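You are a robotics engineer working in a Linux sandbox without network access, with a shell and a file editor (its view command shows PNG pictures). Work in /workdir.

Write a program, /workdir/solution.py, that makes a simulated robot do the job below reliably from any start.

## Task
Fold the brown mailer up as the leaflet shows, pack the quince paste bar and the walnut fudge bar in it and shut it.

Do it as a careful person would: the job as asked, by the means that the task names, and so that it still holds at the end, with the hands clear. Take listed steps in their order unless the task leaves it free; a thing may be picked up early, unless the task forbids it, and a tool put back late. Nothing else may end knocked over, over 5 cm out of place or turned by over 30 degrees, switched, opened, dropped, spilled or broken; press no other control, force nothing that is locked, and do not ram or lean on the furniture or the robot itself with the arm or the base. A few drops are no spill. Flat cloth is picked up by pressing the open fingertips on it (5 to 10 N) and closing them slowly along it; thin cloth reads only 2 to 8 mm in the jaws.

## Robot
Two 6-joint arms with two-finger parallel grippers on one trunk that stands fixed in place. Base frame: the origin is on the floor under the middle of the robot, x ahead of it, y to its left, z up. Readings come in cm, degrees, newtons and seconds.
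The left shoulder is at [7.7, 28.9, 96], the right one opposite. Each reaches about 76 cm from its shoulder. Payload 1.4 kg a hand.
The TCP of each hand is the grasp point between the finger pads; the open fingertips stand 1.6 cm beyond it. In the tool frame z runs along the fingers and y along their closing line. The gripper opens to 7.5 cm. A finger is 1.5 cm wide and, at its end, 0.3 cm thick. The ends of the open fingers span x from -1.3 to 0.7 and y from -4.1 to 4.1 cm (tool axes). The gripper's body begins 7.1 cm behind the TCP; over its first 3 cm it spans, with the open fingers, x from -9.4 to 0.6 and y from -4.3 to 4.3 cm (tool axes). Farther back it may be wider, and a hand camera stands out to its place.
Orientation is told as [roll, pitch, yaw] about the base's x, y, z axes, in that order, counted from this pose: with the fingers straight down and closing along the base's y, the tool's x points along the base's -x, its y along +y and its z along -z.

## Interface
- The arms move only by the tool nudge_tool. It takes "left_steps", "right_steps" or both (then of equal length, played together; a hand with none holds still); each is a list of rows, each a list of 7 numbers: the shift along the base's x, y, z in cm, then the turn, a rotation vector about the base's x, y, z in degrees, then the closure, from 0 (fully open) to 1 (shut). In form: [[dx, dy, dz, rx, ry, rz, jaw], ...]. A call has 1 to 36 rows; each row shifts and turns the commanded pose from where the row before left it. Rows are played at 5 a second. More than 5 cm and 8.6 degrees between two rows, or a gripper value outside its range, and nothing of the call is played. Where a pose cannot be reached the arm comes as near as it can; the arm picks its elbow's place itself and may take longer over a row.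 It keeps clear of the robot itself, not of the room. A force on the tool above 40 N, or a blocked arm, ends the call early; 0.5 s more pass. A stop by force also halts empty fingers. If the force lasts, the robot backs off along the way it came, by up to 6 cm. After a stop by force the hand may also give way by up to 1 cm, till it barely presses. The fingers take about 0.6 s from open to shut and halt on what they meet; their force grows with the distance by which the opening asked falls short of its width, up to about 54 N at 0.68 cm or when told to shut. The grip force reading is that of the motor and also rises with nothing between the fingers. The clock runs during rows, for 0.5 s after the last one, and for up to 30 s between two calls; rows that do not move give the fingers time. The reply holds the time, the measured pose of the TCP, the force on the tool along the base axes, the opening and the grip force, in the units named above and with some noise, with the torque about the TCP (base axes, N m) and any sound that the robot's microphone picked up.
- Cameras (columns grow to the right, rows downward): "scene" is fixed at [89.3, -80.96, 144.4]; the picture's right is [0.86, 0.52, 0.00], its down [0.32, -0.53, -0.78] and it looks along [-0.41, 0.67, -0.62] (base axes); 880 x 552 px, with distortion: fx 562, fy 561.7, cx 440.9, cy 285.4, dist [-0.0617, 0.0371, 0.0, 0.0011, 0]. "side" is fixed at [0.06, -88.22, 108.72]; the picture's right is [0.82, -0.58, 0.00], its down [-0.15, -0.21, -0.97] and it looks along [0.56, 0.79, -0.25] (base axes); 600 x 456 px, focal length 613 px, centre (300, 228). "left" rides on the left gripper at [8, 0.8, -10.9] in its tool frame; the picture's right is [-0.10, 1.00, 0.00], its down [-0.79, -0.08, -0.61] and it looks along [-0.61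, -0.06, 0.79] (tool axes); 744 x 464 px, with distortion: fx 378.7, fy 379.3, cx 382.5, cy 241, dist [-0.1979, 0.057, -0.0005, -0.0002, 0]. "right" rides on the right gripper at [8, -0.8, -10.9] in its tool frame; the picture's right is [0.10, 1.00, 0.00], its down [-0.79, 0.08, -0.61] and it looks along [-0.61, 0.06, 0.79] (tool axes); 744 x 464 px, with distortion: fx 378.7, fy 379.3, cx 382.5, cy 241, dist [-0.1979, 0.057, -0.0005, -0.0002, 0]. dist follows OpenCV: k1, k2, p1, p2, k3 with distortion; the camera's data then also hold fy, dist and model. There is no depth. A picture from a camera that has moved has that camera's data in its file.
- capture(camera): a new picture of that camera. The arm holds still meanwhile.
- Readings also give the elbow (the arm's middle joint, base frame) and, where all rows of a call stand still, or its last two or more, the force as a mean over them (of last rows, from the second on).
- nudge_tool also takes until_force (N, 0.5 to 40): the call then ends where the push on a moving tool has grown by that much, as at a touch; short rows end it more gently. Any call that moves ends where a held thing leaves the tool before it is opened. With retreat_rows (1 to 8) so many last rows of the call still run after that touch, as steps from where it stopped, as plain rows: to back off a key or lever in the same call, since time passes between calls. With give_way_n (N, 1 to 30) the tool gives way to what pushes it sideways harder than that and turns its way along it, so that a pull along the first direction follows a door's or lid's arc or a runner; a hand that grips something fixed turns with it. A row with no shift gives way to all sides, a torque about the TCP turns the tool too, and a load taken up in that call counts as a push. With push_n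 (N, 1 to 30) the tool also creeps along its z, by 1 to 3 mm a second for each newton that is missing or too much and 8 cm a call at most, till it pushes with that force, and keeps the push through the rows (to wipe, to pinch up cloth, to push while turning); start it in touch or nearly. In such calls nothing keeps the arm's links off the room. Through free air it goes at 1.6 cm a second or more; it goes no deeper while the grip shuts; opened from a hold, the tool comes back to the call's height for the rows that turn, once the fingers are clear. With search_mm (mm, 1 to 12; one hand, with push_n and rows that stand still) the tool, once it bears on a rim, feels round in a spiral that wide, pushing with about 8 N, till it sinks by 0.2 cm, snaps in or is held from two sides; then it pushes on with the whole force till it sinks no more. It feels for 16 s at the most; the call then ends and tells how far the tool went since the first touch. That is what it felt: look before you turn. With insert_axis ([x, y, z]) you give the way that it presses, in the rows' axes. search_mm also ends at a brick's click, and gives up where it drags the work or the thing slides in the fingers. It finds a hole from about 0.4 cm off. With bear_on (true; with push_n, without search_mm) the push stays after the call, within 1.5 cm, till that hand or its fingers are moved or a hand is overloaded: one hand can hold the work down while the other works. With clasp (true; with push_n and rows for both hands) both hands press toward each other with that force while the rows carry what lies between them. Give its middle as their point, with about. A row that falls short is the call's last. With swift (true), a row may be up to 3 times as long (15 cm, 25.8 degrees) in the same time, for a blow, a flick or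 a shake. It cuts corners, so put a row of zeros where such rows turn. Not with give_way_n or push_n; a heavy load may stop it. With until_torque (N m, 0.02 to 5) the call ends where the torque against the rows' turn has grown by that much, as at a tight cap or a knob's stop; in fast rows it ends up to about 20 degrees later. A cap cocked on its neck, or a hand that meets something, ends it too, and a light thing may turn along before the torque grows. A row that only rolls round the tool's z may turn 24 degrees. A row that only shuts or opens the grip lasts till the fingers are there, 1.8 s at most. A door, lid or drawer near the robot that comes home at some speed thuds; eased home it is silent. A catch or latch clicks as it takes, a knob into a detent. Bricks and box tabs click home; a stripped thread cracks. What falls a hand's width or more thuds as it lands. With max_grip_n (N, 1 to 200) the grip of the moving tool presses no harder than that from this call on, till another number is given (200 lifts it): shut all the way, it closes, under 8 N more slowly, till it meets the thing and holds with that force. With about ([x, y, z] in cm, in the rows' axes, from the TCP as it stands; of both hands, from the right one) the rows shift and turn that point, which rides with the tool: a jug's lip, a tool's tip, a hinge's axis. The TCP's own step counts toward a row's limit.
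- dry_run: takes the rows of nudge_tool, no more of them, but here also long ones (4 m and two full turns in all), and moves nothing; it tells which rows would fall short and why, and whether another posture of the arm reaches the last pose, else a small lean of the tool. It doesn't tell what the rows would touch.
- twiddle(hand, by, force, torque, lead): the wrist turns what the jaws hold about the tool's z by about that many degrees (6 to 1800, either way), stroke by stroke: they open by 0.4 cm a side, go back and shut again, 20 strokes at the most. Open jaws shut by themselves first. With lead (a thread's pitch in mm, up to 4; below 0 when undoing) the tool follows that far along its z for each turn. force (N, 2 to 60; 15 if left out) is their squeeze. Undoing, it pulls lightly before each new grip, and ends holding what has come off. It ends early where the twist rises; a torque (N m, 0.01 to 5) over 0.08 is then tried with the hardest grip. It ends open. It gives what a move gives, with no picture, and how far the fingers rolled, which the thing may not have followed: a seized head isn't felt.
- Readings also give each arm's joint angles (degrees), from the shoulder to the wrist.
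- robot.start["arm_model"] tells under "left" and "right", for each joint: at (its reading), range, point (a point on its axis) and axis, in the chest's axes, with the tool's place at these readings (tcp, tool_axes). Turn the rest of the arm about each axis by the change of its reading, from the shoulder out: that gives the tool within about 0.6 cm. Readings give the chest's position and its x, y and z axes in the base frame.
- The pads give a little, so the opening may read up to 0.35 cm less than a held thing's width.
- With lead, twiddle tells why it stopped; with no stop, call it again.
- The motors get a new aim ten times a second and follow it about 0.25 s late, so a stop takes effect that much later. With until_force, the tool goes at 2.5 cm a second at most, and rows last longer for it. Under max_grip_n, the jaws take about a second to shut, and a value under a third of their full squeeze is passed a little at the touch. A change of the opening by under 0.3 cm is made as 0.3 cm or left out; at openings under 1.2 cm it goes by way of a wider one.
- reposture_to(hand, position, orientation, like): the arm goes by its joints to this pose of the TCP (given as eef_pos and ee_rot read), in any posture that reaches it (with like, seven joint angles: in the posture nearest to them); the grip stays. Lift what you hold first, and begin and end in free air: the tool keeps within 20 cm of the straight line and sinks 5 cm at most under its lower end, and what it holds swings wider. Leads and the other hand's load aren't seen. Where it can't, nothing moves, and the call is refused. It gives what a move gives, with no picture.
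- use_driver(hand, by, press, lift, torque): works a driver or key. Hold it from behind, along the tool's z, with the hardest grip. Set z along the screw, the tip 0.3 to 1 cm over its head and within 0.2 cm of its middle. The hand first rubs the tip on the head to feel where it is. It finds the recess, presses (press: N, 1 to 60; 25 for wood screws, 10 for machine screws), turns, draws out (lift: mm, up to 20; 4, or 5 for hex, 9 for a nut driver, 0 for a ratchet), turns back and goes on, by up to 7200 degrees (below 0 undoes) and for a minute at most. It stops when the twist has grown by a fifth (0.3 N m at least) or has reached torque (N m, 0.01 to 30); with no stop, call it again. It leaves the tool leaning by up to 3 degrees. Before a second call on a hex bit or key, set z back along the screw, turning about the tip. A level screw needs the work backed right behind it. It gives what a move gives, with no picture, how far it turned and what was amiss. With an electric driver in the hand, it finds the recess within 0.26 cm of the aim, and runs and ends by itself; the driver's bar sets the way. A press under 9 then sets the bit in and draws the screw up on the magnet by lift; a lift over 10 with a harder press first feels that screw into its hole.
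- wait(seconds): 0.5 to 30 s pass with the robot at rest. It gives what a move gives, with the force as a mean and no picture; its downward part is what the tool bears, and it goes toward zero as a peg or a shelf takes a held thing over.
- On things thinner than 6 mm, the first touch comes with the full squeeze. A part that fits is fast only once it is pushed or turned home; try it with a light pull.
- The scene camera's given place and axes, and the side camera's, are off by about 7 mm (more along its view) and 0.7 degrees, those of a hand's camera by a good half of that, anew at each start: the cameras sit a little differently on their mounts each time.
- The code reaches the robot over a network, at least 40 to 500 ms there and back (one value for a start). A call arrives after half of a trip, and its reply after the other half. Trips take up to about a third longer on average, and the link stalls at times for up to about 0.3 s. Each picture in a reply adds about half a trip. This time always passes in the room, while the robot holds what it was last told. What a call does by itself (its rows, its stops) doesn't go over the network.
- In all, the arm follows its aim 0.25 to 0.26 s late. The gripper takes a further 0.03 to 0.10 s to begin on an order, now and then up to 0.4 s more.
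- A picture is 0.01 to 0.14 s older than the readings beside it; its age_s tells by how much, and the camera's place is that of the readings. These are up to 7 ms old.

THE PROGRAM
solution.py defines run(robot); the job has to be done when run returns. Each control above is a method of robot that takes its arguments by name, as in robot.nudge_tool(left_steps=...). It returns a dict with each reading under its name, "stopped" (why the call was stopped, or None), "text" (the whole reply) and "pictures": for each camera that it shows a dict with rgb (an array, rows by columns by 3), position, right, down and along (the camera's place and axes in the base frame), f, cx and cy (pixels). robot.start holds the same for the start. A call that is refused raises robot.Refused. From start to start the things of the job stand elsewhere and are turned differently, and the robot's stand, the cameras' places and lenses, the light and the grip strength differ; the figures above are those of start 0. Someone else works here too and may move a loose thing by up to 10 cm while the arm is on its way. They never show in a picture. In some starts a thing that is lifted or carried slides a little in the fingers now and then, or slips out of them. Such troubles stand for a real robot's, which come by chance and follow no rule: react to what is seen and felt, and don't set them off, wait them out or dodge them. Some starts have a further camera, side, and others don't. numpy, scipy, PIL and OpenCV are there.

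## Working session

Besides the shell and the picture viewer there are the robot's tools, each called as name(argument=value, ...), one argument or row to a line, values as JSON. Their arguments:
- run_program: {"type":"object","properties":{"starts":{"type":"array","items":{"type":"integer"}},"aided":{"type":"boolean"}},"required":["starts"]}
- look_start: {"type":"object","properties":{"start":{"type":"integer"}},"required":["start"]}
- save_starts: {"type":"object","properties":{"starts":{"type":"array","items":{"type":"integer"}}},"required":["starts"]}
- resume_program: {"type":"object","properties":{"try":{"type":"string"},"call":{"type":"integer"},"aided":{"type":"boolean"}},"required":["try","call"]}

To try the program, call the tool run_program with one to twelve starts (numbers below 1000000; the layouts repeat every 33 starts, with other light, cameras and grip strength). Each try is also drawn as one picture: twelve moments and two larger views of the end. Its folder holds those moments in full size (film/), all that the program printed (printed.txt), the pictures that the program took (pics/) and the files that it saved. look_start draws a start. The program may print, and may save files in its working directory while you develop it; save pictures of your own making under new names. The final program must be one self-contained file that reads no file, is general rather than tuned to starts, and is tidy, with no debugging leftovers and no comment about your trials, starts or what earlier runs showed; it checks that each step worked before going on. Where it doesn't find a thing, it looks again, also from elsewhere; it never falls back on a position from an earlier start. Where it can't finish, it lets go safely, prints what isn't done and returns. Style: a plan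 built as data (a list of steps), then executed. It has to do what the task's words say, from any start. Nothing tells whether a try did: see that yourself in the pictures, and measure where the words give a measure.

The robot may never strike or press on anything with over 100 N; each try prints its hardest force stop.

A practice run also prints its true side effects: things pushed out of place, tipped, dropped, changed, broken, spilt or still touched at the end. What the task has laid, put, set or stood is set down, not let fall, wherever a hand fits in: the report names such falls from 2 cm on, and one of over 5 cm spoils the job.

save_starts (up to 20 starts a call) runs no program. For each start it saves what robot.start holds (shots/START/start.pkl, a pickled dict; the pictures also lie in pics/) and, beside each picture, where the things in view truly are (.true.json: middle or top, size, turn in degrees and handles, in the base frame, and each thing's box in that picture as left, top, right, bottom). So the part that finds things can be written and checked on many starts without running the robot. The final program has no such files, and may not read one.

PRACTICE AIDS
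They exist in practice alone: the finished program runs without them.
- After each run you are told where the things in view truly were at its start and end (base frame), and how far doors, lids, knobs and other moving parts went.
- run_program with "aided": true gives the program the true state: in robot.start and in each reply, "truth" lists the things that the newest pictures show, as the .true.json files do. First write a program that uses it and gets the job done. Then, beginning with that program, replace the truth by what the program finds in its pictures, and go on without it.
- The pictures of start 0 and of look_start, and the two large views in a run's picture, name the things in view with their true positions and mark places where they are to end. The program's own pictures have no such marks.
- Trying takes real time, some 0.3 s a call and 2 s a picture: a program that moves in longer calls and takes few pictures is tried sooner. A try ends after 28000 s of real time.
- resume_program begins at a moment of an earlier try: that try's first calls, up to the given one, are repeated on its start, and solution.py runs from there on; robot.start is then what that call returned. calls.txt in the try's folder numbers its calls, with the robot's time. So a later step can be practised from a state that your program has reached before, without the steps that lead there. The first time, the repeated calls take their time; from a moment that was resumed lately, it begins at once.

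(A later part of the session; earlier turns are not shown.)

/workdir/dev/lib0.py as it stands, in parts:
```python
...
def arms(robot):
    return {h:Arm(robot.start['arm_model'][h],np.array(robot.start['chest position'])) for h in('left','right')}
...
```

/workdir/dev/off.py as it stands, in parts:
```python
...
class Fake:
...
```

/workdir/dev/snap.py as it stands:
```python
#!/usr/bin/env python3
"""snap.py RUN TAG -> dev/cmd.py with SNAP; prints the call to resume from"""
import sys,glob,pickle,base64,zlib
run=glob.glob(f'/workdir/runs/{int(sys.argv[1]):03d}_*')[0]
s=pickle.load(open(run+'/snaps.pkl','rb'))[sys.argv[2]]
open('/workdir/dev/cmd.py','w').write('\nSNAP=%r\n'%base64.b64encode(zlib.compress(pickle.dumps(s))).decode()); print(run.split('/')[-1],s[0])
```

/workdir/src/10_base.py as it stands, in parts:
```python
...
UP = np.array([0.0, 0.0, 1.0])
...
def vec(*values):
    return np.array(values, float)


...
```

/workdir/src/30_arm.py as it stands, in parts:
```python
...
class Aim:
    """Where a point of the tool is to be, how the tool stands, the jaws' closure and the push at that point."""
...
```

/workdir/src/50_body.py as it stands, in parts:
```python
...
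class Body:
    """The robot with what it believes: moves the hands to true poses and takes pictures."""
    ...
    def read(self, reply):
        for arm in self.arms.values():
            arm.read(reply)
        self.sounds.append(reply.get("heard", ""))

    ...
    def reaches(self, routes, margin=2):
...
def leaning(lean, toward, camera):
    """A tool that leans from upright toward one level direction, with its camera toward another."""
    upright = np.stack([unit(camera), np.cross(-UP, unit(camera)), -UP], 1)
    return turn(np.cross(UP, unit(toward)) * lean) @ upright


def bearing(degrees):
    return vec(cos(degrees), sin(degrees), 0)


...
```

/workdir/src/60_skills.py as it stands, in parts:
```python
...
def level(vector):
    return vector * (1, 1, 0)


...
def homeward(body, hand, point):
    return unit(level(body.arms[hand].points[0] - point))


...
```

```bash
cd /workdir && cat src/60_skills.py
```

```text
# ---------------------------------------------------------------- handling the card

TABLE_FRICTION = 0.42
AHEAD = vec(1, 0, 0)


def level(vector):
    return vector * (1, 1, 0)


def hand_toward(direction):
    return "left" if direction[1] > 0 else "right"


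def homeward(body, hand, point):
    return unit(level(body.arms[hand].points[0] - point))


def ease_off(body, shifts):
    """Take the push off hands where they have got to, and draw them away."""
    routes = {}
    for hand, shift in shifts.items():
        arm = body.arms[hand]
        here = replace(arm.aim, point=arm.tip(arm.aim.at))
        routes[hand] = [here.moved(0.1 * unit(shift)), here.moved(shift)]
    body.move(routes)


def drag(body, shift, twist, press=9):
    """Slide and turn the flat blank under two fingertips, or slide it under one where only one reaches."""
    middle, shares = body.at(0, 0, BOARD), np.linspace(0, 1, 7)
    near = hand_toward(middle)
    for spots, twist in (({hand: 8 * bearing(-90 * SIDE[hand] - twist / 2) for hand in HANDS}, twist),
                         ({near: 4 * homeward(body, near, middle)}, 0)):
        routes = {}
        for hand, spot in spots.items():
            points = np.array([middle + shift * share + turn(UP * twist * share) @ spot for share in shares])
            home = homeward(body, hand, points[3])
            tool, ways = leaning(32, home, home), unit(np.gradient(points, axis=0))
            down = Aim(points[0], tool, 1)
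            routes[hand] = [down.moved(6 * UP), down.moved(0.5 * UP), down.moved(0, -press * UP)]
            routes[hand] += [Aim(point, tool, 1, press * (TABLE_FRICTION * way - UP)) for point, way in zip(points, ways)]
        if body.reaches(routes):
            break
    body.move({hand: route[:2] for hand, route in routes.items()}, pace=3)
    body.move({hand: route[2:] for hand, route in routes.items()}, pace=1, rest=1)
    ease_off(body, {hand: 6 * UP for hand in routes})
    body.belief.state[Belief.PLACE] += shift + UP * twist


def hold_down(body, hand, point, tool, press=20):
    down = Aim(point, tool, 1)
    body.move({hand: [down.moved(-7 * tool[:, 2]), down.moved(-0.7 * tool[:, 2])]}, pace=3)
    body.move({hand: down.moved(0, -press * UP)}, pace=0.6)


def against_holder(body, hand, aims, **options):
    """Take one hand through its aims while the other holds the mailer down and takes up half the sideways push."""
    hold = body.arms[OTHER[hand]].aim
    body.move({hand: aims, OTHER[hand]: [hold.moved(0, hold.force * UP - level(aim.force) / 2) for aim in aims]},
              **options)


def spot(name, reach, along, depth=0.0):
    """A point of the flat blank: from a panel's hinge outward, along the hinge, and below the panel's middle."""
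    panel = PANELS[name]
    return panel.pivot + panel.out * reach + panel.axis * along - UP * depth


def springback(name, angle):
    """The moment with which a crease resists being folded slowly."""
    return PANELS[name].stiffness * min(angle, 0.35 * angle + 12)


def pry(body, hand, name, along, push=15, angle=34):
    """Press a finger against a flat panel's edge and raise it by friction, so that it stays a little off the table."""
    panel = PANELS[name]
    out = body.way(*panel.out)
    tool = leaning(15, out, np.cross(out, UP) * -np.sign(np.cross(out, UP)[0]))
    edge = spot(name, panel.reach, along, 0.05)
    touch = Aim(body.at(*edge), tool, 0.55, at=pad(tool, out, 0.45 * FULL_OPENING))
    body.move({hand: [touch.moved(1.2 * out + 5 * UP), touch.moved(1.2 * out + 0.7 * UP)]}, pace=3)
    route = [touch.moved(1.2 * out, -2 * UP), touch.moved(0, -2 * UP - 5 * out), touch.moved(0, -2 * UP - push * out)]
    against_holder(body, hand, route, pace=0.5)
    route = []
    for now in np.linspace(0, angle, 5):
        place = body.panel(name, {name: now})
        force = place[:3, :3] @ (-push * panel.out + UP * (1 + 2 * springback(name, now) / panel.reach))
        route.append(replace(touch, point=carry(place, edge), force=force))
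    against_holder(body, hand, route, pace=0.2, rest=10)
    here = replace(touch, point=body.arms[hand].tip(touch.at))
    against_holder(body, hand, [here.moved(0.5 * out), here.moved(2 * out)], pace=1)


def pressing(body, name, angles, point, tool, extra=0.0):
    """The aim at which a shut fingertip holds a panel, and the creases that it hangs on, at these angles."""
    place = body.panel(name, angles)
    force = springback(name, angles[name]) / ((point - PANELS[name].pivot) @ PANELS[name].out) + extra
    return Aim(carry(place, point), tool, 1, place[:3, 2] * force)


def near_side(body):
    """The sign of u on the robot's side, when the mailer lies crosswise."""
    return -np.sign(body.way(1, 0, 0)[0])


def wall_aims(body, name, angles, reach=4.6, **options):
    """The aims at which a fingertip holds the front or the back wall at these angles."""
    panel = PANELS[name]
    point = spot(name, reach, 3 * near_side(body) * panel.axis[0], 0.4)
    tool = leaning(55, body.way(*panel.out), -AHEAD)
    return [pressing(body, name, {name: angle}, point, tool, **options) for angle in angles]


def slip_under(body, hand, name, u, depth):
    """Slide a shut fingertip along the table under the raised edge of a panel."""
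    panel = PANELS[name]
    out = body.way(*panel.out)
    low = Aim(body.at(u, 0, 0.3) + out * (panel.hinge + panel.reach), leaning(55, out, -AHEAD), 1)
    body.move({hand: [low.moved(2 * out + 2 * UP), low.moved(1.5 * out, -1.5 * UP)]}, pace=1.5)
    body.trace({hand: [low.moved(-share * depth * out, -3 * out) for share in (0.3, 0.7, 1)]})


def raise_front_wall(body):
    back, u = body.way(0, 1, 0), 3 * near_side(body)
    hand = hand_toward(-back)
    hold_down(body, OTHER[hand], body.at(u, 2, BOARD), leaning(25, back, -AHEAD))
    pry(body, hand, "front wall", -u)
    body.look()
    slip_under(body, hand, "front wall", u, 1.8)
    body.trace({hand: wall_aims(body, "front wall", (25, 45, 65, 85, 100, 100))})
    body.move({hand: [aim.moved(0) for aim in wall_aims(body, "front wall", (70, 40))]})
    ease_off(body, {hand: -6 * back + 5 * UP, OTHER[hand]: 3 * back + 9 * UP})
    body.belief.guess("front wall", 55, 10)


def raise_back_wall(body):
    back, u = body.way(0, 1, 0), 3 * near_side(body)
    hand, tool = hand_toward(back), leaning(32, -back, -AHEAD)
    body.move({hand: Aim(body.at(0, 30, 8), leaning(15, back, -AHEAD), 0.55)}, pace=3)
    body.move({OTHER[hand]: [Aim(body.at(0, -8, 11), tool, 1), Aim(body.at(0, 10, 9), tool, 1)]}, pace=3)
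    hold_down(body, OTHER[hand], body.at(u, 17.5, BOARD), tool)
    pry(body, hand, "tuck flap", u)
    ease_off(body, {OTHER[hand]: 8 * UP})
    body.look()
    hold_down(body, OTHER[hand], body.at(u, -1.5, BOARD), tool)
    slip_under(body, hand, "tuck flap", u, 3)
    tool = leaning(55, back, -AHEAD)

    def around(radius, angle):
        return Aim(body.at(u, 5.65 + radius * cos(angle), radius * sin(angle)), tool, 1)

    body.move({hand: [around(19.7 - angle / 90, angle) for angle in range(10, 101, 15)]}, pace=1.2, rest=8)
    body.move({hand: [around(20, 80), around(24, 55), around(25, 30), around(17, 11)]}, pace=2.5)
    body.trace({hand: [around(9, 19)] + wall_aims(body, "back wall", (40, 55, 70, 85, 100, 100))})
    body.picture('scene')
    body.move({hand: [aim.moved(0) for aim in wall_aims(body, "back wall", (70, 40))]})
    ease_off(body, {hand: 5 * back + 1 * UP, OTHER[hand]: -3 * back + 9 * UP})
    body.belief.guess("back wall", 55, 10)


def squeeze_walls(body, angle=150):
    """Fold the front and the back wall toward each other, so far that they spring back to upright."""
    walls = {hand_toward(body.way(*PANELS[name].out)): name for name in ("front wall", "back wall")}
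    outs = {hand: body.way(*PANELS[name].out) for hand, name in walls.items()}
    firsts = {hand: wall_aims(body, name, [body.belief.angle(name)], 5.2)[0] for hand, name in walls.items()}
    body.move({hand: [aim.moved(6 * outs[hand] + 6 * UP), aim.moved(4 * outs[hand]), aim.moved(outs[hand])]
               for hand, aim in firsts.items()}, pace=2)
    routes = {}
    for hand, name in walls.items():
        routes[hand] = [aim.moved(0, level(aim.force) * 0.7) for aim in wall_aims(body, name, (70, 85), 4.9)]
        routes[hand] += wall_aims(body, name, (100, 115, 130), 4.9)
        routes[hand] += wall_aims(body, name, [141], 4.9, extra=6) + wall_aims(body, name, [angle] * 3, 4.9, extra=13)
    body.trace(routes, rest=2)
    body.wait(4)
    body.picture('scene')
    body.move({hand: [aim.moved(0, aim.force * share) for aim, share in zip(wall_aims(body, name, (120, 95, 70)), (0.6, 0.1, 0))]
               for hand, name in walls.items()}, pace=1)
    body.move({hand: body.arms[hand].aim.moved(6 * outs[hand] + 2 * UP) for hand in HANDS})
    for name in walls.values():
        body.belief.guess(name, 88, 6)


def turn_by_front_wall(body, hand, goal):
    """Pinch the standing front wall and turn the mailer as far toward a place as the wrist allows."""
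    place, wall = body.belief.place.copy(), body.panel("front wall")
    gap = np.r_[goal[:2] - place[:2], wrap(goal[2] - place[2])]
    grip, floor = carry(wall, spot("front wall", 2.6, 0)), body.panel("floor")
    upright = wall[:3, :3] @ PANELS["front wall"].out

    def stroke(side, share):
        across = side * wall[:3, 0]
        start = pose(grip, np.stack([across, np.cross(-upright, across), -upright], 1))
        places = [panel_poses(place + gap * part, [])["floor"] @ np.linalg.inv(floor) @ start
                  for part in np.linspace(0, share, 7)]
        return [Aim(there[:3, 3], there[:3, :3], 1) for there in places]

    side, share = next((side, share) for share in np.linspace(1, 0, 11) for side in (1, -1)
                       if body.reaches({hand: stroke(side, share)}, margin=8))
    route = stroke(side, share)
    start = replace(route[0], jaw=0.55)
    body.move({hand: replace(body.arms[hand].aim, point=level(body.arms[hand].aim.point) + UP * (TABLE + 12))})
    body.travel({hand: start.moved(9 * upright)})
    body.move({hand: start})
    body.move({hand: route[0]}, rest=4, max_grip_n=15)
    body.move({hand: route[1:]}, pace=1)
    end = replace(route[-1], jaw=0.6)
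    body.move({hand: [end, end]}, rest=2)
    body.move({hand: end.moved(9 * UP)})
    body.belief.state[Belief.PLACE] += gap * share


def in_box(hand, out=15, back=28, roll=0):
    """A tool that leans to its own side and toward the robot, its camera turned from the robot toward that side."""
    up = unit(vec(-np.tan(np.radians(back)), -SIDE[hand] * np.tan(np.radians(out)), 1))
    return leaning(np.degrees(np.arccos(up[2])), level(up), bearing(180 + SIDE[hand] * roll))


def fold_ear(body, hand, wall, angle=146):
    """Sweep an ear inward past square. The fingertip pushes low, so that the ear's wall is swayed little."""
    name, end = f"{hand} {wall} ear", 1 if wall == "back" else -1

    def aim(now, reach, height):
        back = np.interp(now, (30, 90), (10, 20) if wall == "back" else (20, 5))
        point = vec(SIDE[hand] * (9 + reach), end * (5.65 + height), -0.25)
        push = pressing(body, name, {name: now}, point, in_box(hand, 30, back, -72))
        return push.moved(0, push.force - UP * np.linalg.norm(push.force) * 0.6 * (now > 80))

    first = aim(body.belief.angle(name) - 25, 4.4, 2.2).moved(0)
    outside = first.moved(body.way(SIDE[hand] * 6, 0, 0))
    body.move({hand: [outside.moved(8 * UP), outside, first]}, pace=2)
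    path = [(10, 4.4, 2.2), (40, 4.3, 2.4), (70, 4, 2.8), (95, 3.7, 2.6), (115, 3.7, 2.1), (132, 3.7, 1.7)]
    body.trace({hand: [aim(*step) for step in path + [(angle, 3.7, 1.3)] * 3]}, rest=1)
    body.move({hand: [aim(115, 3.7, 1.5).moved(0, -UP), aim(90, 3.7, 1.5).moved(0), aim(65, 3.7, 1.5).moved(0)]}, pace=1)
    body.move({hand: body.arms[hand].aim.moved(body.way(SIDE[hand] * 6, 0, 4))})
    body.belief.guess(name, 85, 10)


def flap(hand, rise, curl):
    """The crease angles of a side flap whose outer wall has risen and whose inner wall has curled so far."""
    return {f"{hand} outer wall": rise, f"{hand} wall top": curl / 2, f"{hand} inner wall": curl / 2}


def astride(body, hand, lean, back=25):
    """A tool whose jaws close across a side wall, leaning outward and toward the robot."""
    front = body.way(0, -1, 0)
    return turn(np.cross(UP, body.way(SIDE[hand], 0, 0)) * lean) @ leaning(back, front, front)


def pry_flap(body, hand, push=8):
    """Press a finger against a side flap's edge and curl it up by friction."""
    name, out = f"{hand} inner wall", body.way(SIDE[hand], 0, 0)
    edge = spot(name, 5.9, 0, 0.05)

    def aim(curl, push):
        place, tool = body.panel(name, flap(hand, 0, curl)), astride(body, hand, 15 - curl / 3, 0)
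        force = place[:3, :3] @ (-push * PANELS[name].out + UP * (1 + 2 * springback(name, curl / 2) / 5.9))
        return Aim(carry(place, edge), tool, 0.55, force, pad(tool, out, 0.45 * FULL_OPENING))

    touch = aim(0, 0).moved(0)
    body.move({hand: [touch.moved(1.2 * out + 5 * UP), touch.moved(1.2 * out + 0.7 * UP)]}, pace=3)
    against_holder(body, hand, [touch.moved(1.2 * out, -2 * UP), touch.moved(0, -2 * UP - 0.8 * push * out)], pace=0.5)
    for curl, share in ((0, 0.8), (10, 1), (25, 1), (40, 0.8), (55, 0.6)):
        against_holder(body, hand, [aim(curl, push * share)], pace=0.2, rest=6 * (curl > 50))
    here = replace(body.arms[hand].aim, point=body.arms[hand].tip(touch.at))
    against_holder(body, hand, [here.moved(0.5 * out), here.moved(4.5 * out)], pace=1)


def roll_aims(body, hand, path):
    """Aims for the inner fingertip on a side flap. Where no opening is given, the outer one backs the outer wall."""
    name, out = f"{hand} inner wall", body.way(SIDE[hand], 0, 0)
    point, aims = spot(name, 4.4, 0, 0.2) - (0, 1, 0), []
    for rise, curl, lean, opening in path:
        tool = astride(body, hand, lean, np.interp(lean, (30, 55), (25, 12)))
        push = pressing(body, name, flap(hand, rise, curl), point, tool)
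        if opening is None:
            opening = (9.55 - abs(body.local(push.point)[0])) / cos(lean)
            push.force = push.force * UP - 2 * out
        aims.append(replace(push, jaw=1 - opening / FULL_OPENING, at=pad(tool, -out, opening)))
    return aims


def straighten_walls(body, hand):
    """Nudge the front and the back wall upright: leaning, they hold their ears too high for a side flap to roll over."""
    out, back = body.way(SIDE[hand], 0, 0), body.way(0, 1, 0)
    touch = Aim(body.at(SIDE[hand] * 7.5, -6.2, 3.2), in_box(hand, 30, 20, -72), 1)
    body.travel({hand: touch.moved(-3.5 * back + 8 * UP)})
    body.move({hand: [touch.moved(-3.5 * back), touch.moved(0, 2 * back)]}, pace=1.5, rest=6)
    body.move({hand: [touch.moved(-1.5 * back), touch.moved(-3 * back + 11 * UP)]}, pace=1.5)
    touch = Aim(body.at(SIDE[hand] * 7.8, 6.5, 2.8), astride(body, hand, 50, 0), 1)
    way_in = [touch.moved(10 * out + 5 * back + 10 * UP), touch.moved(8 * out + 5 * back), touch.moved(5 * back)]
    body.travel({hand: touch.moved(10 * out - 8 * back + 12 * UP)})
    body.move({hand: way_in}, pace=2.5)
    body.move({hand: touch.moved(0, -2 * back)}, pace=1, rest=6)
    body.move({hand: [touch.moved(1.5 * back), touch.moved(8 * out + 2 * back), touch.moved(12 * out + 8 * UP)]})


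def hold_floor(body, hand):
    tool = in_box(hand, 10, 24)
    body.travel({hand: Aim(body.at(SIDE[hand] * 4, -5, 13), tool, 1)})
    hold_down(body, hand, body.at(SIDE[hand] * 2, -0.3, BOARD), tool)


def leave_floor(body, hand):
    ease_off(body, {hand: -12 * in_box(hand, 10, 24)[:, 2]})
    body.move({hand: body.arms[hand].aim.moved(body.way(SIDE[hand] * 14, 0, 0))}, pace=3)


def roll_flap(body, hand):
    """Roll a side flap up, over the ears and down into the box, and squeeze it till its tabs click into the floor."""
    out = body.way(SIDE[hand], 0, 0)
    if body.belief.angle(f"{hand} outer wall") < 25:
        low = Aim(body.at(SIDE[hand] * 21.5, -1, 0.4), astride(body, hand, 55, 12), 1)
        body.move({hand: [low.moved(3 * out + 2 * UP), low.moved(2 * out), low.moved(-0.8 * out)]}, pace=1.5)
        path = [(10, 28, 55, 0), (30, 40, 55, 0), (50, 50, 45, 3), (70, 62, 35, 6)]
    else:
        path = [(40, 45, 35, 6), (60, 58, 35, 6)]
        body.travel({hand: roll_aims(body, hand, path)[0].moved(2 * out + 2 * UP)})
    body.trace({hand: roll_aims(body, hand, path + [(84, 78, 30, 6.6), (90, 95, 22, None), (90, 110, 14, None)])})
    leave_floor(body, OTHER[hand])
    body.trace({hand: roll_aims(body, hand, [(90, 120, 6, None)] + [(90, curl, 0, None) for curl in (135, 150, 162)])})
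    lock_flap(body, hand)


def lock_flap(body, hand):
    """Squeeze a rolled flap till its tabs stand over the slots, then ease the grip and stroke it down till they click."""
    arm, tool = body.arms[hand], astride(body, hand, 0)
    shut = Aim(body.at(SIDE[hand] * 8.8, -1, 2.1), tool, 1)
    body.sounds.clear()
    for squeeze, grip, push in ((25, 6, 8), (35, 5, 12), (45, 8, 15)):
        body.move({hand: replace(shut.moved(body.way(-SIDE[hand] * 0.5, 0, 0)), jaw=0.58)}, rest=2)
        body.move({hand: shut}, rest=8, max_grip_n=squeeze)
        if arm.opening < 1.2:
            body.move({hand: shut}, rest=4, max_grip_n=grip)
            body.move({hand: shut.moved(-0.5 * UP, -push * UP)}, rest=6)
        if "click" in "".join(body.sounds):
            break
    here = replace(shut, point=arm.tip())
    body.move({hand: [here, replace(here, jaw=0.5)]}, rest=2)
    body.move({hand: arm.aim.moved(-9 * tool[:, 2])})
```

```bash
cd /workdir && cat dev/h.py dev/go.sh dev/e8.py dev/e10.py
```

```text
import pickle
np.set_printoptions(precision=2, suppress=True, linewidth=200)
SHORT={'brown mailer ':'','left ':'L','right ':'R','front ':'f','back ':'b','inner wall':'in','outer wall':'out','wall top':'top','lid wing':'wing','tuck flap':'tuck'}
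class Spy:
    """wraps the robot: keeps truth, call count, and saves the body's state after each call for resumes"""
    def __init__(s,robot):
        s.robot=robot; s.start=robot.start; s.T={}; s.n=0; s.r=robot.start; s.take(robot.start); s.body=None; s.snaps={}; s.pics=[]
    def take(s,r):
        s.seen=[]
        for t in r.get('truth') or []: s.T[t['name']]=t; s.seen.append(t['name'])
        if 'time' in r and 'left_eef_pos' in r: s.r=r
    def __getattr__(s,name):
        def f(**kw):
            r=getattr(s.robot,name)(**kw); s.n+=1; s.take(r)
            extra={k:v for k,v in r.items() if not k.startswith(('left_','right_','chest','left joints','right joints')) and k not in('stopped','text','time','truth','pictures','stops so far','taken')}
            if extra or r.get('stopped'): print('  EXTRA',s.n,extra,r.get('stopped'))
            return r
        return f
    def ang(s,*keys):
        o=[]
        for k in sorted(s.T):
            t=s.T[k]
            if 'now' in t and 'mailer' in k:
                fresh=k in s.seen
                for a,b in SHORT.items(): k=k.replace(a,b)
                if (any(q in k for q in keys) if keys else abs(t['now'])>=1.5): o.append('%s=%.0f%s'%(k,t['now'],'' if fresh else '?'))
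        return ' '.join(o)
    def M(s):
        m=s.T.get('brown mailer')
        return 'M(%.1f,%.1f,%.1f y%.0f t%.0f)'%(*m['centre'],m['yaw'],m['tilt']) if m else ''
    def mark(s,tag):
        b=s.body; keep={k:v for k,v in vars(b).items() if k!='robot'}
        s.snaps[tag]=(s.n,pickle.dumps(plain(keep))); pickle.dump(s.snaps,open('snaps.pkl','wb')); print('MARK',tag,s.n,'t%.0f'%s.r['time'])
def plain(keep):
    out={}
    for k,v in keep.items():
        if k=='arms': out[k]={h:{q:(vars(w) if q=='aim' else w) for q,w in vars(a).items()} for h,a in v.items()}
        elif k=='belief': out[k]=(v.state,v.doubt)
        elif isinstance(v,(int,float,str,list,tuple,dict,set,np.ndarray,type(None))): out[k]=v
    return out
def boot(robot,cls=None):
    s=Spy(robot); b=(cls or Body)(s); s.body=b
    if 'SNAP' in globals():
        import base64,zlib
        s.n,blob=pickle.loads(zlib.decompress(base64.b64decode(SNAP))); d=pickle.loads(blob)
        for h,a in d.pop('arms').items():
            a['aim']=Aim(**a['aim']); vars(b.arms[h]).update(a)
            if 'asked' not in a: b.arms[h].asked=a['goal']
        b.belief.state,b.belief.doubt=d.pop('belief'); vars(b).update(d)
    return s,b
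def show(b,s,h,tag='',*keys):
    a=b.arms[h]; p=b.local(a.tip(a.aim.at))
    print(tag,h[0],'(%.1f,%.1f,%.2f)'%tuple(p),'e',(p-b.local(a.aim.point)).round(1),'F',(turn(-UP*b.belief.place[2])@a.force).round(0),s.M(),s.ang(*keys))
def look(b,cam):
    P=b.picture(cam)
    if cam in HANDS and b.arms[cam].opening>3: b.belief.see_fingertips(P)
    st,d,t=b.belief.fit(P); b.belief.accept(st,d); return sum(t.values())
def calibrate(b,s):
    m=s.T['brown mailer']; b.belief.reset(Belief.PLACE,[*m['centre'][:2],m['yaw']],[.5,.5,1])
    home={h:Aim(vec(30,-SIDE[h]*36,97),FINGERS_DOWN,0) for h in HANDS}
    b.move(home,pace=4); o=[look(b,'scene')]
    c=b.at(0,6,0); c=vec(np.clip(c[0],38,46),np.clip(c[1],-4,4),TABLE)
    for dx,dy,z,lean,tw,cam in((-4,15,14,5,0,0),(-2,12,10,40,90,0),(2,14,9,30,160,-20),(0,16,15,15,90,80),(-3,13,9,35,100,70)):
        aims={}
        for h in HANDS:
            g=-SIDE[h]; aims[h]=Aim(c+vec(dx,g*dy,z),leaning(lean,bearing(g*tw),bearing(g*(180-cam))),0)
        b.move(aims,pace=3,rest=2); o+=[look(b,h) for h in HANDS]
    print('cal',' '.join('%d/%d'%(x[1],x[0]) for x in o),b.belief.place,s.M())
def sync(b,s):
    """belief <- truth, keeping the gauge offset found at calibration"""
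    m=s.T['brown mailer']; b.belief.state[Belief.PLACE]=np.r_[m['centre'][:2],m['yaw']]+b.gauge
    for c in CREASES:
        t=s.T.get('brown mailer '+c.replace('wing','lid wing'))
        if t: b.belief.state[b.belief.index(c)]=t['now']
def verbose(b,s,*keys):
    """print the state after each move; look() syncs from truth"""
    b.keys=list(keys); move=b.move
    last={}
    def changed():
        o=[]
        for w in s.ang(' ' if False else '').split():
            k,v=w.rstrip('?').split('='); v=float(v)
            if abs(v-last.get(k,0))>=1.5: o.append('%s=%.0f'%(k,v)); last[k]=v
        m=s.T['brown mailer']; p=np.r_[m['centre'],m['yaw']/5,m['tilt']/5]
        if abs(p-last.get('M',0)).max()>.25: o.append(s.M()); last['M']=p
        return ' '.join(o)
    trace=b.trace; want=[]
    def tr(routes,*a,**k):
        want[:]=[dict(zip(routes,x)) for x in zip(*routes.values())]; trace(routes,*a,**k)
    b.trace=tr
    def mv(routes,*a,**k):
        move(routes,*a,**k); o=[]; W=want.pop(0) if want else None
        for h in routes:
            A=b.arms[h]; p=b.local(A.tip(A.aim.at)); e=p-b.local((W[h] if W else A.aim).point); F=turn(-UP*b.belief.place[2])@A.force
            if np.linalg.norm(e)>1.2 or (A.aim.force.any() and A.aim.force[2]>-19) or np.linalg.norm(F)>6 and not A.aim.force.any():
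                o.append('%s(%.1f %.1f %.1f)e(%.1f %.1f %.1f)F(%.0f %.0f %.0f)'%(h[0],*p,*e,*F))
        c=changed()
        if b.keys!=['quiet'] and (o or c): print(s.n,' '.join(o),c)
    def lk(*a,**k):
        b.picture('scene'); sync(b,s); print('look',s.M(),s.ang())
    b.move,b.look=mv,lk
def holder(b,o):
    b.travel({o:Aim(b.at(SIDE[o]*4,-5,13),in_box(o,10,24),1)}); hold_down(b,o,b.at(SIDE[o]*2,-0.3,BOARD),in_box(o,10,24))
def unhold(b,o):
    ease_off(b,{o:-12*in_box(o,10,24)[:,2]}); b.move({o:b.arms[o].aim.moved(b.way(SIDE[o]*14,0,0))},pace=3)
def Q(b,on=True): b.keys=['quiet'] if on else []
def tab(s,side='right'):
    o,p,i=[s.T.get('brown mailer %s %s'%(side,k),{'now':0})['now'] for k in('outer wall','wall top','inner wall')]
    return '%.1f %.1f %.1f tab %.2f %.2f'%(o,p,i,9.32+6.1*cos(o)+.68*cos(o+p)+6.17*cos(o+p+i),.15+6.1*sin(o)+.68*sin(o+p)+6.17*sin(o+p+i))
#!/bin/bash
# go.sh EXPERIMENT [RUN TAG | -] [dry starts]: build solution.py and dry-run it
cd /workdir; e=$1
if [ "$2" == "-" ]; then echo > dev/cmd.py; shift 2; else python3 dev/snap.py $2 $3 || exit; shift 3; fi
dev/mk.sh src/*.py dev/h.py dev/cmd.py dev/$e.py && python3 dev/dry.py "$@"

def shove(b,hand,a,z):
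    R=in_box(hand,15,15); b.travel({hand:Aim(vec(*a,82),R,1)}); b.move({hand:[Aim(vec(*a,74.9),R,1),Aim(vec(*z,74.9),R,1),Aim(vec(*z,82),R,1)]},pace=1.5)
def run(robot):
    s,b=boot(robot); verbose(b,s)
    q=s.T['quince paste bar']['centre']; shove(b,'left',(q[0],15),(q[0],40)); b.look(); s.mark('A')
    raise_front_wall(b); s.mark('front')
    raise_back_wall(b); b.look(); s.mark('back')
    squeeze_walls(b); b.look(); s.mark('walls')
    b.move({'left':Aim(vec(34,28,88),in_box('left'),1)})
    turn_by_front_wall(b,'right',vec(41,0,-90)); b.look()
    turn_by_front_wall(b,'right',vec(41,0,-90)); b.look(); s.mark('B')

def run(robot):
    s,b=boot(robot); verbose(b,s); Q(b); b.sounds=[]
    lock_flap(b,'right'); b.look(); print(tab(s)); s.mark('one')
    hand='left'; hold_floor(b,'right')
    b.travel({hand:Aim(b.at(SIDE[hand]*23,0,9),astride(b,hand,15,0),0.55)})
    pry_flap(b,hand); b.look(); s.mark('pried'); Q(b,0)
    roll_flap(b,hand); b.look(); print(tab(s),tab(s,'left')); s.mark('two')
```

```bash
cd /workdir && cat dev/dry.py dev/snap.py dev/mk.sh dev/show.py dev/two.py; cat dev/clr.py | head -80; ls runs | tail; ls runs/047_start22 runs/047_start22/film
```

```text
#!/usr/bin/env python3
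"""dry.py [start] : run solution.py on a kinematic fake (python errors, unreachable aims)"""
import sys,pickle,glob,json,os,io,contextlib,traceback
os.makedirs('/tmp/dry',exist_ok=True); os.chdir('/tmp/dry')
G={'__name__':'sol','DRY':True}; exec(compile(open('/workdir/solution.py').read(),'solution.py','exec'),G)
class Fake:
    def __init__(s,k):
        s.start=pickle.load(open(f'/workdir/shots/{k}/start.pkl','rb')); s.rows=0
        T={}
        for f in glob.glob(f'/workdir/shots/{k}/pics/*.true.json'):
            d=json.load(open(f))
            for t in (d if isinstance(d,list) else d.get('things',d)): T[t['name']]=t
        s.start['truth']=list(T.values())
    def capture(s,camera): return {'pictures':s.start['pictures']}
    def __getattr__(s,n): return lambda **k:{'stopped':None}
def play(b,arms,commands,**o):
    F.rows+=len(commands)
    for a,(c,j) in zip(arms,commands[-1]):
        a.command=a.chain(c)[0]; a.asked=c; a.jaw=j; a.joints=a.goal; a.reading=a.chain(a.goal)[0]; a.opening=7.5*(1-j)
G['Body'].play=play; G['Body'].read=lambda b,r:None; G['sync']=lambda b,s:None
for k in (sys.argv[1:] or ['22']):
    F=Fake(int(k)); out=io.StringIO()
    try:
        with contextlib.redirect_stdout(out): G['run'](F)
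        print(k,'dry ok',F.rows//5,'s', [l for l in out.getvalue().splitlines() if 'cannot' in l or 'TROUBLE' in l][:3])
    except Exception: print(k,'\n'.join(out.getvalue().splitlines()[-2:])); print(''.join(traceback.format_exc().splitlines(1)[-14:]))
#!/usr/bin/env python3
"""snap.py RUN TAG -> dev/cmd.py with SNAP; prints the call to resume from"""
import sys,glob,pickle,base64,zlib
run=glob.glob(f'/workdir/runs/{int(sys.argv[1]):03d}_*')[0]
s=pickle.load(open(run+'/snaps.pkl','rb'))[sys.argv[2]]
open('/workdir/dev/cmd.py','w').write('\nSNAP=%r\n'%base64.b64encode(zlib.compress(pickle.dumps(s))).decode()); print(run.split('/')[-1],s[0])
#!/bin/bash
cd /workdir; cat "$@" > solution.py; python3 -m py_compile solution.py
#!/usr/bin/env python3
"""show.py RUN [glob] [cols] [scale] [first last] -> view/s.jpg"""
import sys,glob,cv2,numpy as np,os
run=glob.glob(f'/workdir/runs/{int(sys.argv[1]):03d}_*')[0]
pats=(sys.argv[2] if len(sys.argv)>2 else '*').split(',')
cols=int(sys.argv[3]) if len(sys.argv)>3 else 3
W=int(sys.argv[4]) if len(sys.argv)>4 else 600
fs=sorted({f for p in pats for f in glob.glob(f'{run}/pics/{p}.png')+glob.glob(f'{run}/{p}.png')+glob.glob(f'{run}/{p}.jpg') if 'film.png' not in f})
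if len(sys.argv)>6:
    fs=[f for f in fs if int(sys.argv[5])<=int(os.path.basename(f).split('_')[0])<=int(sys.argv[6])]
else: fs=[f for f in fs if not os.path.basename(f).startswith('000')]
H=int(W*.627); ims=[]
for f in fs:
    im=cv2.imread(f); k=min(W/im.shape[1],H/im.shape[0]); im=cv2.resize(im,None,fx=k,fy=k,interpolation=cv2.INTER_AREA)[:H,:W]
    c=np.zeros((H,W,3),np.uint8); c[:im.shape[0],:im.shape[1]]=im
    cv2.putText(c,os.path.basename(f)[:-4],(5,18),0,.55,(0,255,0),2); ims.append(c)
while len(ims)%cols: ims.append(ims[0]*0)
cv2.imwrite('/workdir/view/s.jpg',np.vstack([np.hstack(ims[i:i+cols]) for i in range(0,len(ims),cols)]),[1,88]); print(len(fs))
#!/usr/bin/env python3
"""two.py RUN N [x0 y0 x1 y1]: last N pictures, scene cropped, into view/s.jpg"""
import cv2,glob,numpy as np,sys
fs=sorted(glob.glob(f'/workdir/runs/{int(sys.argv[1]):03d}_*/pics/*.png'))
sel=sys.argv[2]
fs=fs[-int(sel):] if sel.isdigit() else [f for f in fs if any(f.split('/')[-1].startswith(k) for k in sel.split(',') if k)]
x0,y0,x1,y1=map(int,sys.argv[3:7]) if len(sys.argv)>6 else (250,110,622,342)
ims=[]
for f in fs:
    im=cv2.imread(f)
    if 'scene' in f: im=im[y0:y1,x0:x1]
    im=cv2.resize(im,(744,464),interpolation=cv2.INTER_CUBIC); cv2.putText(im,f.split('/')[-1][:-4],(5,18),0,.55,(0,255,0),2); ims.append(im)
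if len(ims)%2: ims.append(ims[0]*0)
cv2.imwrite('/workdir/view/s.jpg',np.vstack([np.hstack(ims[i:i+2]) for i in range(0,len(ims),2)]),[1,88])
exec(open('/workdir/dev/off.py').read())
from scipy.spatial import ConvexHull
from functools import lru_cache
def blk(xs,ys,zs): return np.array([(x,y,z) for x in xs for y in ys for z in zs],float)
@lru_cache(None)
def hulls(opening):
    parts=hand_parts(opening)+[blk((0,9.5),(-1,1),(-10,-13)),blk((6.5,10),(-2.2,2.2),(-9.5,-13.5)),blk((0,-12),(-4.5,4.5),(-17,-27))]
    pts=[]
    for p in parts:
        sh=np.linspace(0,1,5)[:,None,None,None]; pts.append((p[:,None]*sh+p*(1-sh)).reshape(-1,3))
    return [ConvexHull(p).equations for p in parts],np.unique(np.vstack(pts).round(1),axis=0)
SURF={}
for n,p in PANELS.items():
    poly=p.rim[:,:2].astype(np.float32); lo,hi=poly.min(0),poly.max(0)
    g=[(x,y,.15) for x in np.arange(lo[0],hi[0],.8) for y in np.arange(lo[1],hi[1],.8) if cv2.pointPolygonTest(poly,(float(x),float(y)),False)>0]
    SURF[n]=np.vstack([p.rim]+([np.array(g)] if g else []))
def dist(T,opening,pts):
    q=carry(np.linalg.inv(T),pts)
    return np.min([(q@e[:,:3].T+e[:,3]).max(1) for e in hulls(opening)[0]],0)
def scene(b,angles):
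    P=panel_poses(b.belief.place,[angles.get(c,b.belief.angle(c)) for c in CREASES])
    return {n:carry(P[n],SURF[n]) for n in PANELS}
def clear(aim,S,skip=(),other=None):
    T=aim.pose(); op=round(7.5*(1-aim.jaw),1); o={}
    for n,p in S.items():
        if n not in skip and p[:,2].max()>74.6: o[n]=dist(T,op,p).min()-.15
    w=carry(T,hulls(op)[1]); far=np.linalg.norm(w-aim.point,axis=1)>3+op; o['table']=w[far,2].min()-74.3
    o['robot']=np.maximum(w[:,0]-13,w[:,2]-89).min()-2
    if other is not None: o['hand']=dist(other.pose(),round(7.5*(1-other.jaw),1),w).min()-1.5
    return o
def worst(o): k=min(o,key=o.get); return k,round(float(o[k]),1)
def reach(b,h,aims):
    a=b.arms[h]; j=a.solve(Aim(vec(35,-SIDE[h]*20,85),FINGERS_DOWN,1).pose(),a.joints)[0]; m=99
    for aim in aims:
        j,miss=a.solve(aim.pose(),j)
        if miss>.1: return -1
        m=min(m,(j-a.limits[0]).min(),(a.limits[1]-j).min())
    return m
def tool3(h,out,back,roll):
    """lean outward by out, toward the robot by back; roll: camera from toward-robot (0) to outward (90)"""
    g=-SIDE[h]; d=vec(-np.tan(np.radians(back)),g*np.tan(np.radians(out)),1)
    return leaning(np.degrees(np.arccos(unit(d)[2])),level(d)+1e-9,bearing(180-g*roll))
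038_start22
039_start22
040_start22
041_start22
042_start22
043_start22
044_start22
045_start22
046_start22
047_start22
runs/047_start22:
calls.txt
film
film.png
pics
printed.txt
snaps.pkl
solution.py

runs/047_start22/film:
00_429s.png
01_453s.png
02_453s.png
03_462s.png
04_487s.png
05_487s.png
06_489s.png
07_489s.png
08_516s.png
09_534s.png
10_534s.png
11_534s.png
```

View /workdir/start0/pics/000_scene.png

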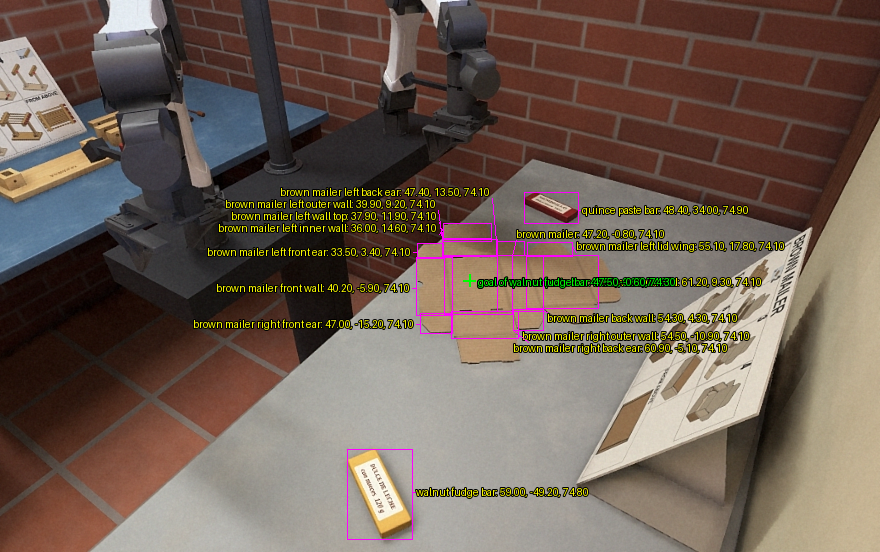

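```bash
cd /workdir && python3 dev/two.py 47 1 150 50 750 425; cat dev/off.py; python3 - <<'E'
import json,glob
d=json.load(open('/workdir/shots/0/pics/000_scene.true.json')) if glob.glob('/workdir/shots/0/pics/000_scene.true.json') else None
for t in (d if isinstance(d,list) else d.get('things',d)):
    if 'bar' in t['name'] or t['name']=='brown mailer': print(t)
E
```

```text
import pickle,glob
exec(''.join(open(f).read() for f in sorted(glob.glob('/workdir/src/*.py'))))
np.set_printoptions(precision=2, suppress=True, linewidth=200)
class Fake:
    def __init__(s,k=22): s.start=pickle.load(open(f'/workdir/shots/{k}/start.pkl','rb'))
{'name': 'brown mailer', 'centre': [47.2, -0.8, 74.1], 'size': [18.6, 11.3, 0.3], 'yaw': -54.0, 'tilt': 0, 'foot_top_z': [74.0, 74.3], 'box': [444, 255, 512, 314]}
{'name': 'quince paste bar', 'centre': [48.4, 34.0, 74.9], 'size': [13.0, 4.6, 1.9], 'yaw': -13.0, 'tilt': 0, 'foot_top_z': [74.0, 75.9], 'box': [524, 192, 578, 223]}
{'name': 'walnut fudge bar', 'centre': [59.0, -49.2, 74.8], 'size': [12.5, 4.4, 1.7], 'yaw': -31.0, 'tilt': 0, 'foot_top_z': [74.0, 75.7], 'box': [347, 449, 412, 539]}
```

View /workdir/view/s.jpg

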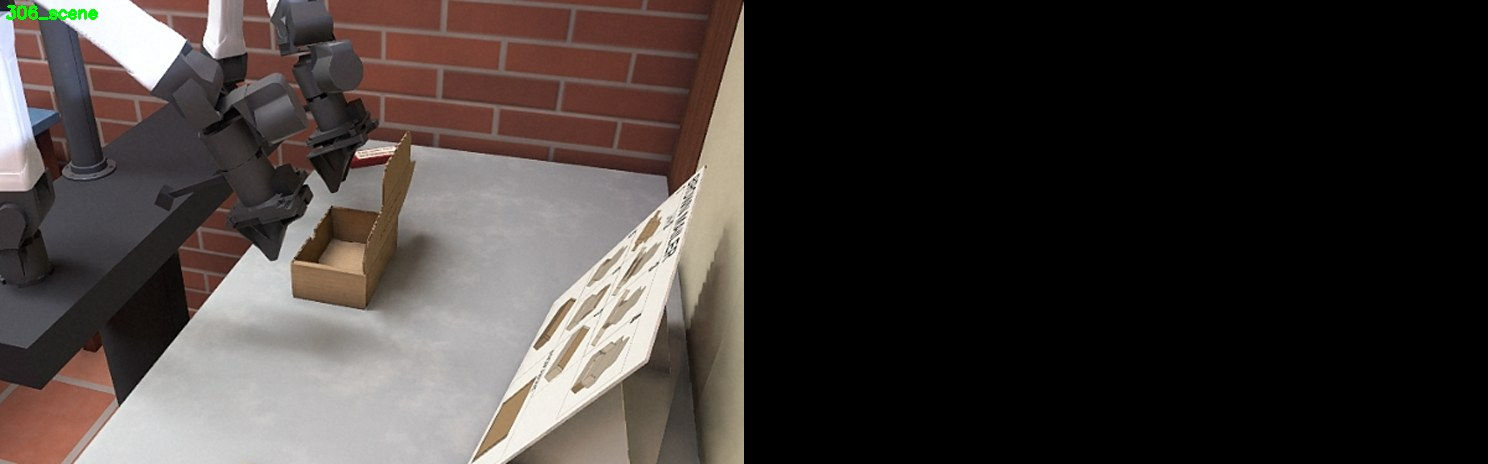

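```bash
cd /workdir && cat > dev/bars0.py <<'E'
exec(open('/workdir/dev/off.py').read())
import json
def truth(k):
    T={}
    for f in glob.glob(f'/workdir/shots/{k}/pics/*.true.json'):
        d=json.load(open(f))
        for t in (d if isinstance(d,list) else d.get('things',d)): T[t['name']]=t
    return T
if __name__=='__main__':
  for k in range(33):
    T=truth(k); b=Body(Fake(k)); o=[]
    for n,h in(('quince paste bar','left'),('walnut fudge bar','right')):
        if n not in T: o.append('---- none'); continue
        t=T[n]; c=vec(*t['centre'][:2],74.45); e=bearing(t['yaw']); home=homeward(b,h,c); e*=np.sign(e@home)
        ok=[l for l in(0,10,20,30,40,48) if b.reaches({h:[Aim(c+3*UP,leaning(l,e,e),0),Aim(c,leaning(l,e,e),0)]},3)]
        o.append('(%.0f,%.0f) r%.0f a%2.0f %-22s %s'%(*c[:2],np.linalg.norm(level(b.arms[h].points[0]-c)),np.degrees(np.arccos(e@home)),ok,t['size']))
    print(k,' | '.join(o))
E
python3 dev/bars0.py
```

```text
0 (48,34) r43 a18 [0, 10, 20, 30, 40, 48] [13.0, 4.6, 1.9] | (59,-49) r56 a11 [20, 30, 40, 48]       [12.5, 4.4, 1.7]
1 (46,26) r40 a59 [0, 10, 20, 30, 40, 48] [13.0, 4.6, 1.9] | (46,-40) r41 a22 [0, 10, 20, 30, 40, 48] [12.5, 4.4, 1.7]
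2 (44,30) r38 a59 [0, 10, 20, 30, 40, 48] [13.0, 4.6, 1.9] | (51,-36) r45 a28 [0, 10, 20, 30, 40, 48] [12.5, 4.4, 1.7]
3 (55,19) r50 a72 [0, 10, 20, 30, 40, 48] [13.0, 4.6, 1.9] | (42,-39) r37 a 3 [0, 10, 20, 30, 40, 48] [12.5, 4.4, 1.7]
4 (48,38) r43 a65 [0, 10, 20, 30, 40, 48] [13.0, 4.6, 1.9] | (42,-31) r36 a 9 [0, 10, 20, 30, 40, 48] [12.5, 4.4, 1.7]
5 (56,47) r53 a19 [10, 20, 30, 40, 48]   [13.0, 4.6, 1.9] | (39,-17) r36 a 5 [0, 10, 20, 30, 40, 48] [12.5, 4.4, 1.7]
6 (42,17) r39 a24 [0, 10, 20, 30, 40, 48] [13.0, 4.6, 1.9] | (43,-37) r38 a18 [0, 10, 20, 30, 40, 48] [12.5, 4.4, 1.7]
7 (44,21) r39 a22 [0, 10, 20, 30, 40, 48] [13.0, 4.6, 1.9] | (37,-42) r34 a30 [0, 10, 20, 30, 40, 48] [12.5, 4.4, 1.7]
8 (48,18) r44 a82 [0, 10, 20, 30, 40, 48] [13.0, 4.6, 1.9] | (55,-56) r56 a 4 [20, 30, 40, 48]       [12.5, 4.4, 1.7]
9 (42,19) r38 a24 [0, 10, 20, 30, 40, 48] [13.0, 4.6, 1.9] | (49,-30) r43 a34 [0, 10, 20, 30, 40, 48] [12.5, 4.4, 1.7]
10 (38,34) r33 a55 [0, 10, 20, 30, 40, 48] [13.0, 4.6, 1.9] | (66,-21) r61 a77 []                     [12.5, 4.4, 1.7]
11 (40,36) r34 a37 [0, 10, 20, 30, 40, 48] [13.0, 4.6, 1.9] | (48,-34) r42 a74 [0, 10, 20, 30, 40, 48] [12.5, 4.4, 1.7]
12 (34,22) r29 a 6 [0, 10, 20, 30, 40, 48] [13.0, 4.6, 1.9] | (46,-36) r40 a54 [0, 10, 20, 30, 40, 48] [12.5, 4.4, 1.7]
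13 (42,22) r37 a37 [0, 10, 20, 30, 40, 48] [13.0, 4.6, 1.9] | (42,-42) r38 a65 [0, 10, 20, 30, 40, 48] [12.5, 4.4, 1.7]
14 (46,34) r41 a 9 [0, 10, 20, 30, 40, 48] [13.0, 4.6, 1.9] | (45,-30) r39 a74 [0, 10, 20, 30, 40, 48] [12.5, 4.4, 1.7]
15 (38,28) r32 a 5 [0, 10, 20, 30, 40, 48] [13.0, 4.6, 1.9] | (40,-38) r35 a75 [0, 10, 20, 30, 40, 48] [12.5, 4.4, 1.7]
16 (44,40) r40 a 4 [0, 10, 20, 30, 40, 48] [13.0, 4.6, 1.9] | (50,-37) r44 a29 [0, 10, 20, 30, 40, 48] [12.5, 4.4, 1.7]
17 (54,33) r49 a19 [0, 10, 20, 30, 40, 48] [13.0, 4.6, 1.9] | (58,-26) r52 a 6 [10, 20, 30, 40, 48]   [12.5, 4.4, 1.7]
18 (38,36) r33 a26 [0, 10, 20, 30, 40, 48] [13.0, 4.6, 1.9] | (40,-25) r35 a36 [0, 10, 20, 30, 40, 48] [12.5, 4.4, 1.7]
19 (60,19) r55 a89 []                     [13.0, 4.6, 1.9] | (52,-47) r49 a21 [0, 10, 20, 30, 40, 48] [12.5, 4.4, 1.7]
20 (58,23) r52 a20 [10, 20, 30, 40, 48]   [13.0, 4.6, 1.9] | (44,-44) r40 a 7 [0, 10, 20, 30, 40, 48] [12.5, 4.4, 1.7]
21 (34,28) r29 a57 [0, 10, 20, 30, 40, 48] [13.0, 4.6, 1.9] | (41,-46) r39 a37 [0, 10, 20, 30, 40, 48] [12.5, 4.4, 1.7]
22 (35,20) r31 a68 [0, 10, 20, 30, 40, 48] [13.0, 4.6, 1.9] | (43,-50) r42 a76 [0, 10, 20, 30, 40, 48] [12.5, 4.4, 1.7]
23 (36,19) r32 a68 [0, 10, 20, 30, 40, 48] [13.0, 4.6, 1.9] | (45,-36) r40 a89 [0, 10, 20, 30, 40, 48] [12.5, 4.4, 1.7]
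24 (46,38) r41 a 7 [0, 10, 20, 30, 40, 48] [13.0, 4.6, 1.9] | (31,-32) r25 a87 [0, 10, 20, 30, 40]    [12.5, 4.4, 1.7]
25 (39,33) r33 a56 [0, 10, 20, 30, 40, 48] [13.0, 4.6, 1.9] | (50,-24) r45 a27 [0, 10, 20, 30, 40, 48] [12.5, 4.4, 1.7]
26 (37,18) r33 a 3 [0, 10, 20, 30, 40, 48] [13.0, 4.6, 1.9] | (42,-43) r39 a 2 [0, 10, 20, 30, 40, 48] [12.5, 4.4, 1.7]
27 (45,21) r40 a59 [0, 10, 20, 30, 40, 48] [13.0, 4.6, 1.9] | (50,-38) r45 a77 [0, 10, 20, 30, 40, 48] [12.5, 4.4, 1.7]
28 (41,28) r35 a 9 [0, 10, 20, 30, 40, 48] [13.0, 4.6, 1.9] | (28,-37) r23 a23 [0, 10, 20, 30]        [12.5, 4.4, 1.7]
29 (50,31) r44 a29 [0, 10, 20, 30, 40, 48] [13.0, 4.6, 1.9] | (60,-31) r54 a34 [20, 30, 40, 48]       [12.5, 4.4, 1.7]
30 (43,36) r37 a21 [0, 10, 20, 30, 40, 48] [13.0, 4.6, 1.9] | (44,-32) r38 a81 [0, 10, 20, 30, 40, 48] [12.5, 4.4, 1.7]
31 (63,20) r58 a58 [30, 40, 48]           [13.0, 4.6, 1.9] | (40,-33) r35 a16 [0, 10, 20, 30, 40, 48] [12.5, 4.4, 1.7]
32 (44,34) r39 a19 [0, 10, 20, 30, 40, 48] [13.0, 4.6, 1.9] | (44,-36) r38 a23 [0, 10, 20, 30, 40, 48] [12.5, 4.4, 1.7]
```

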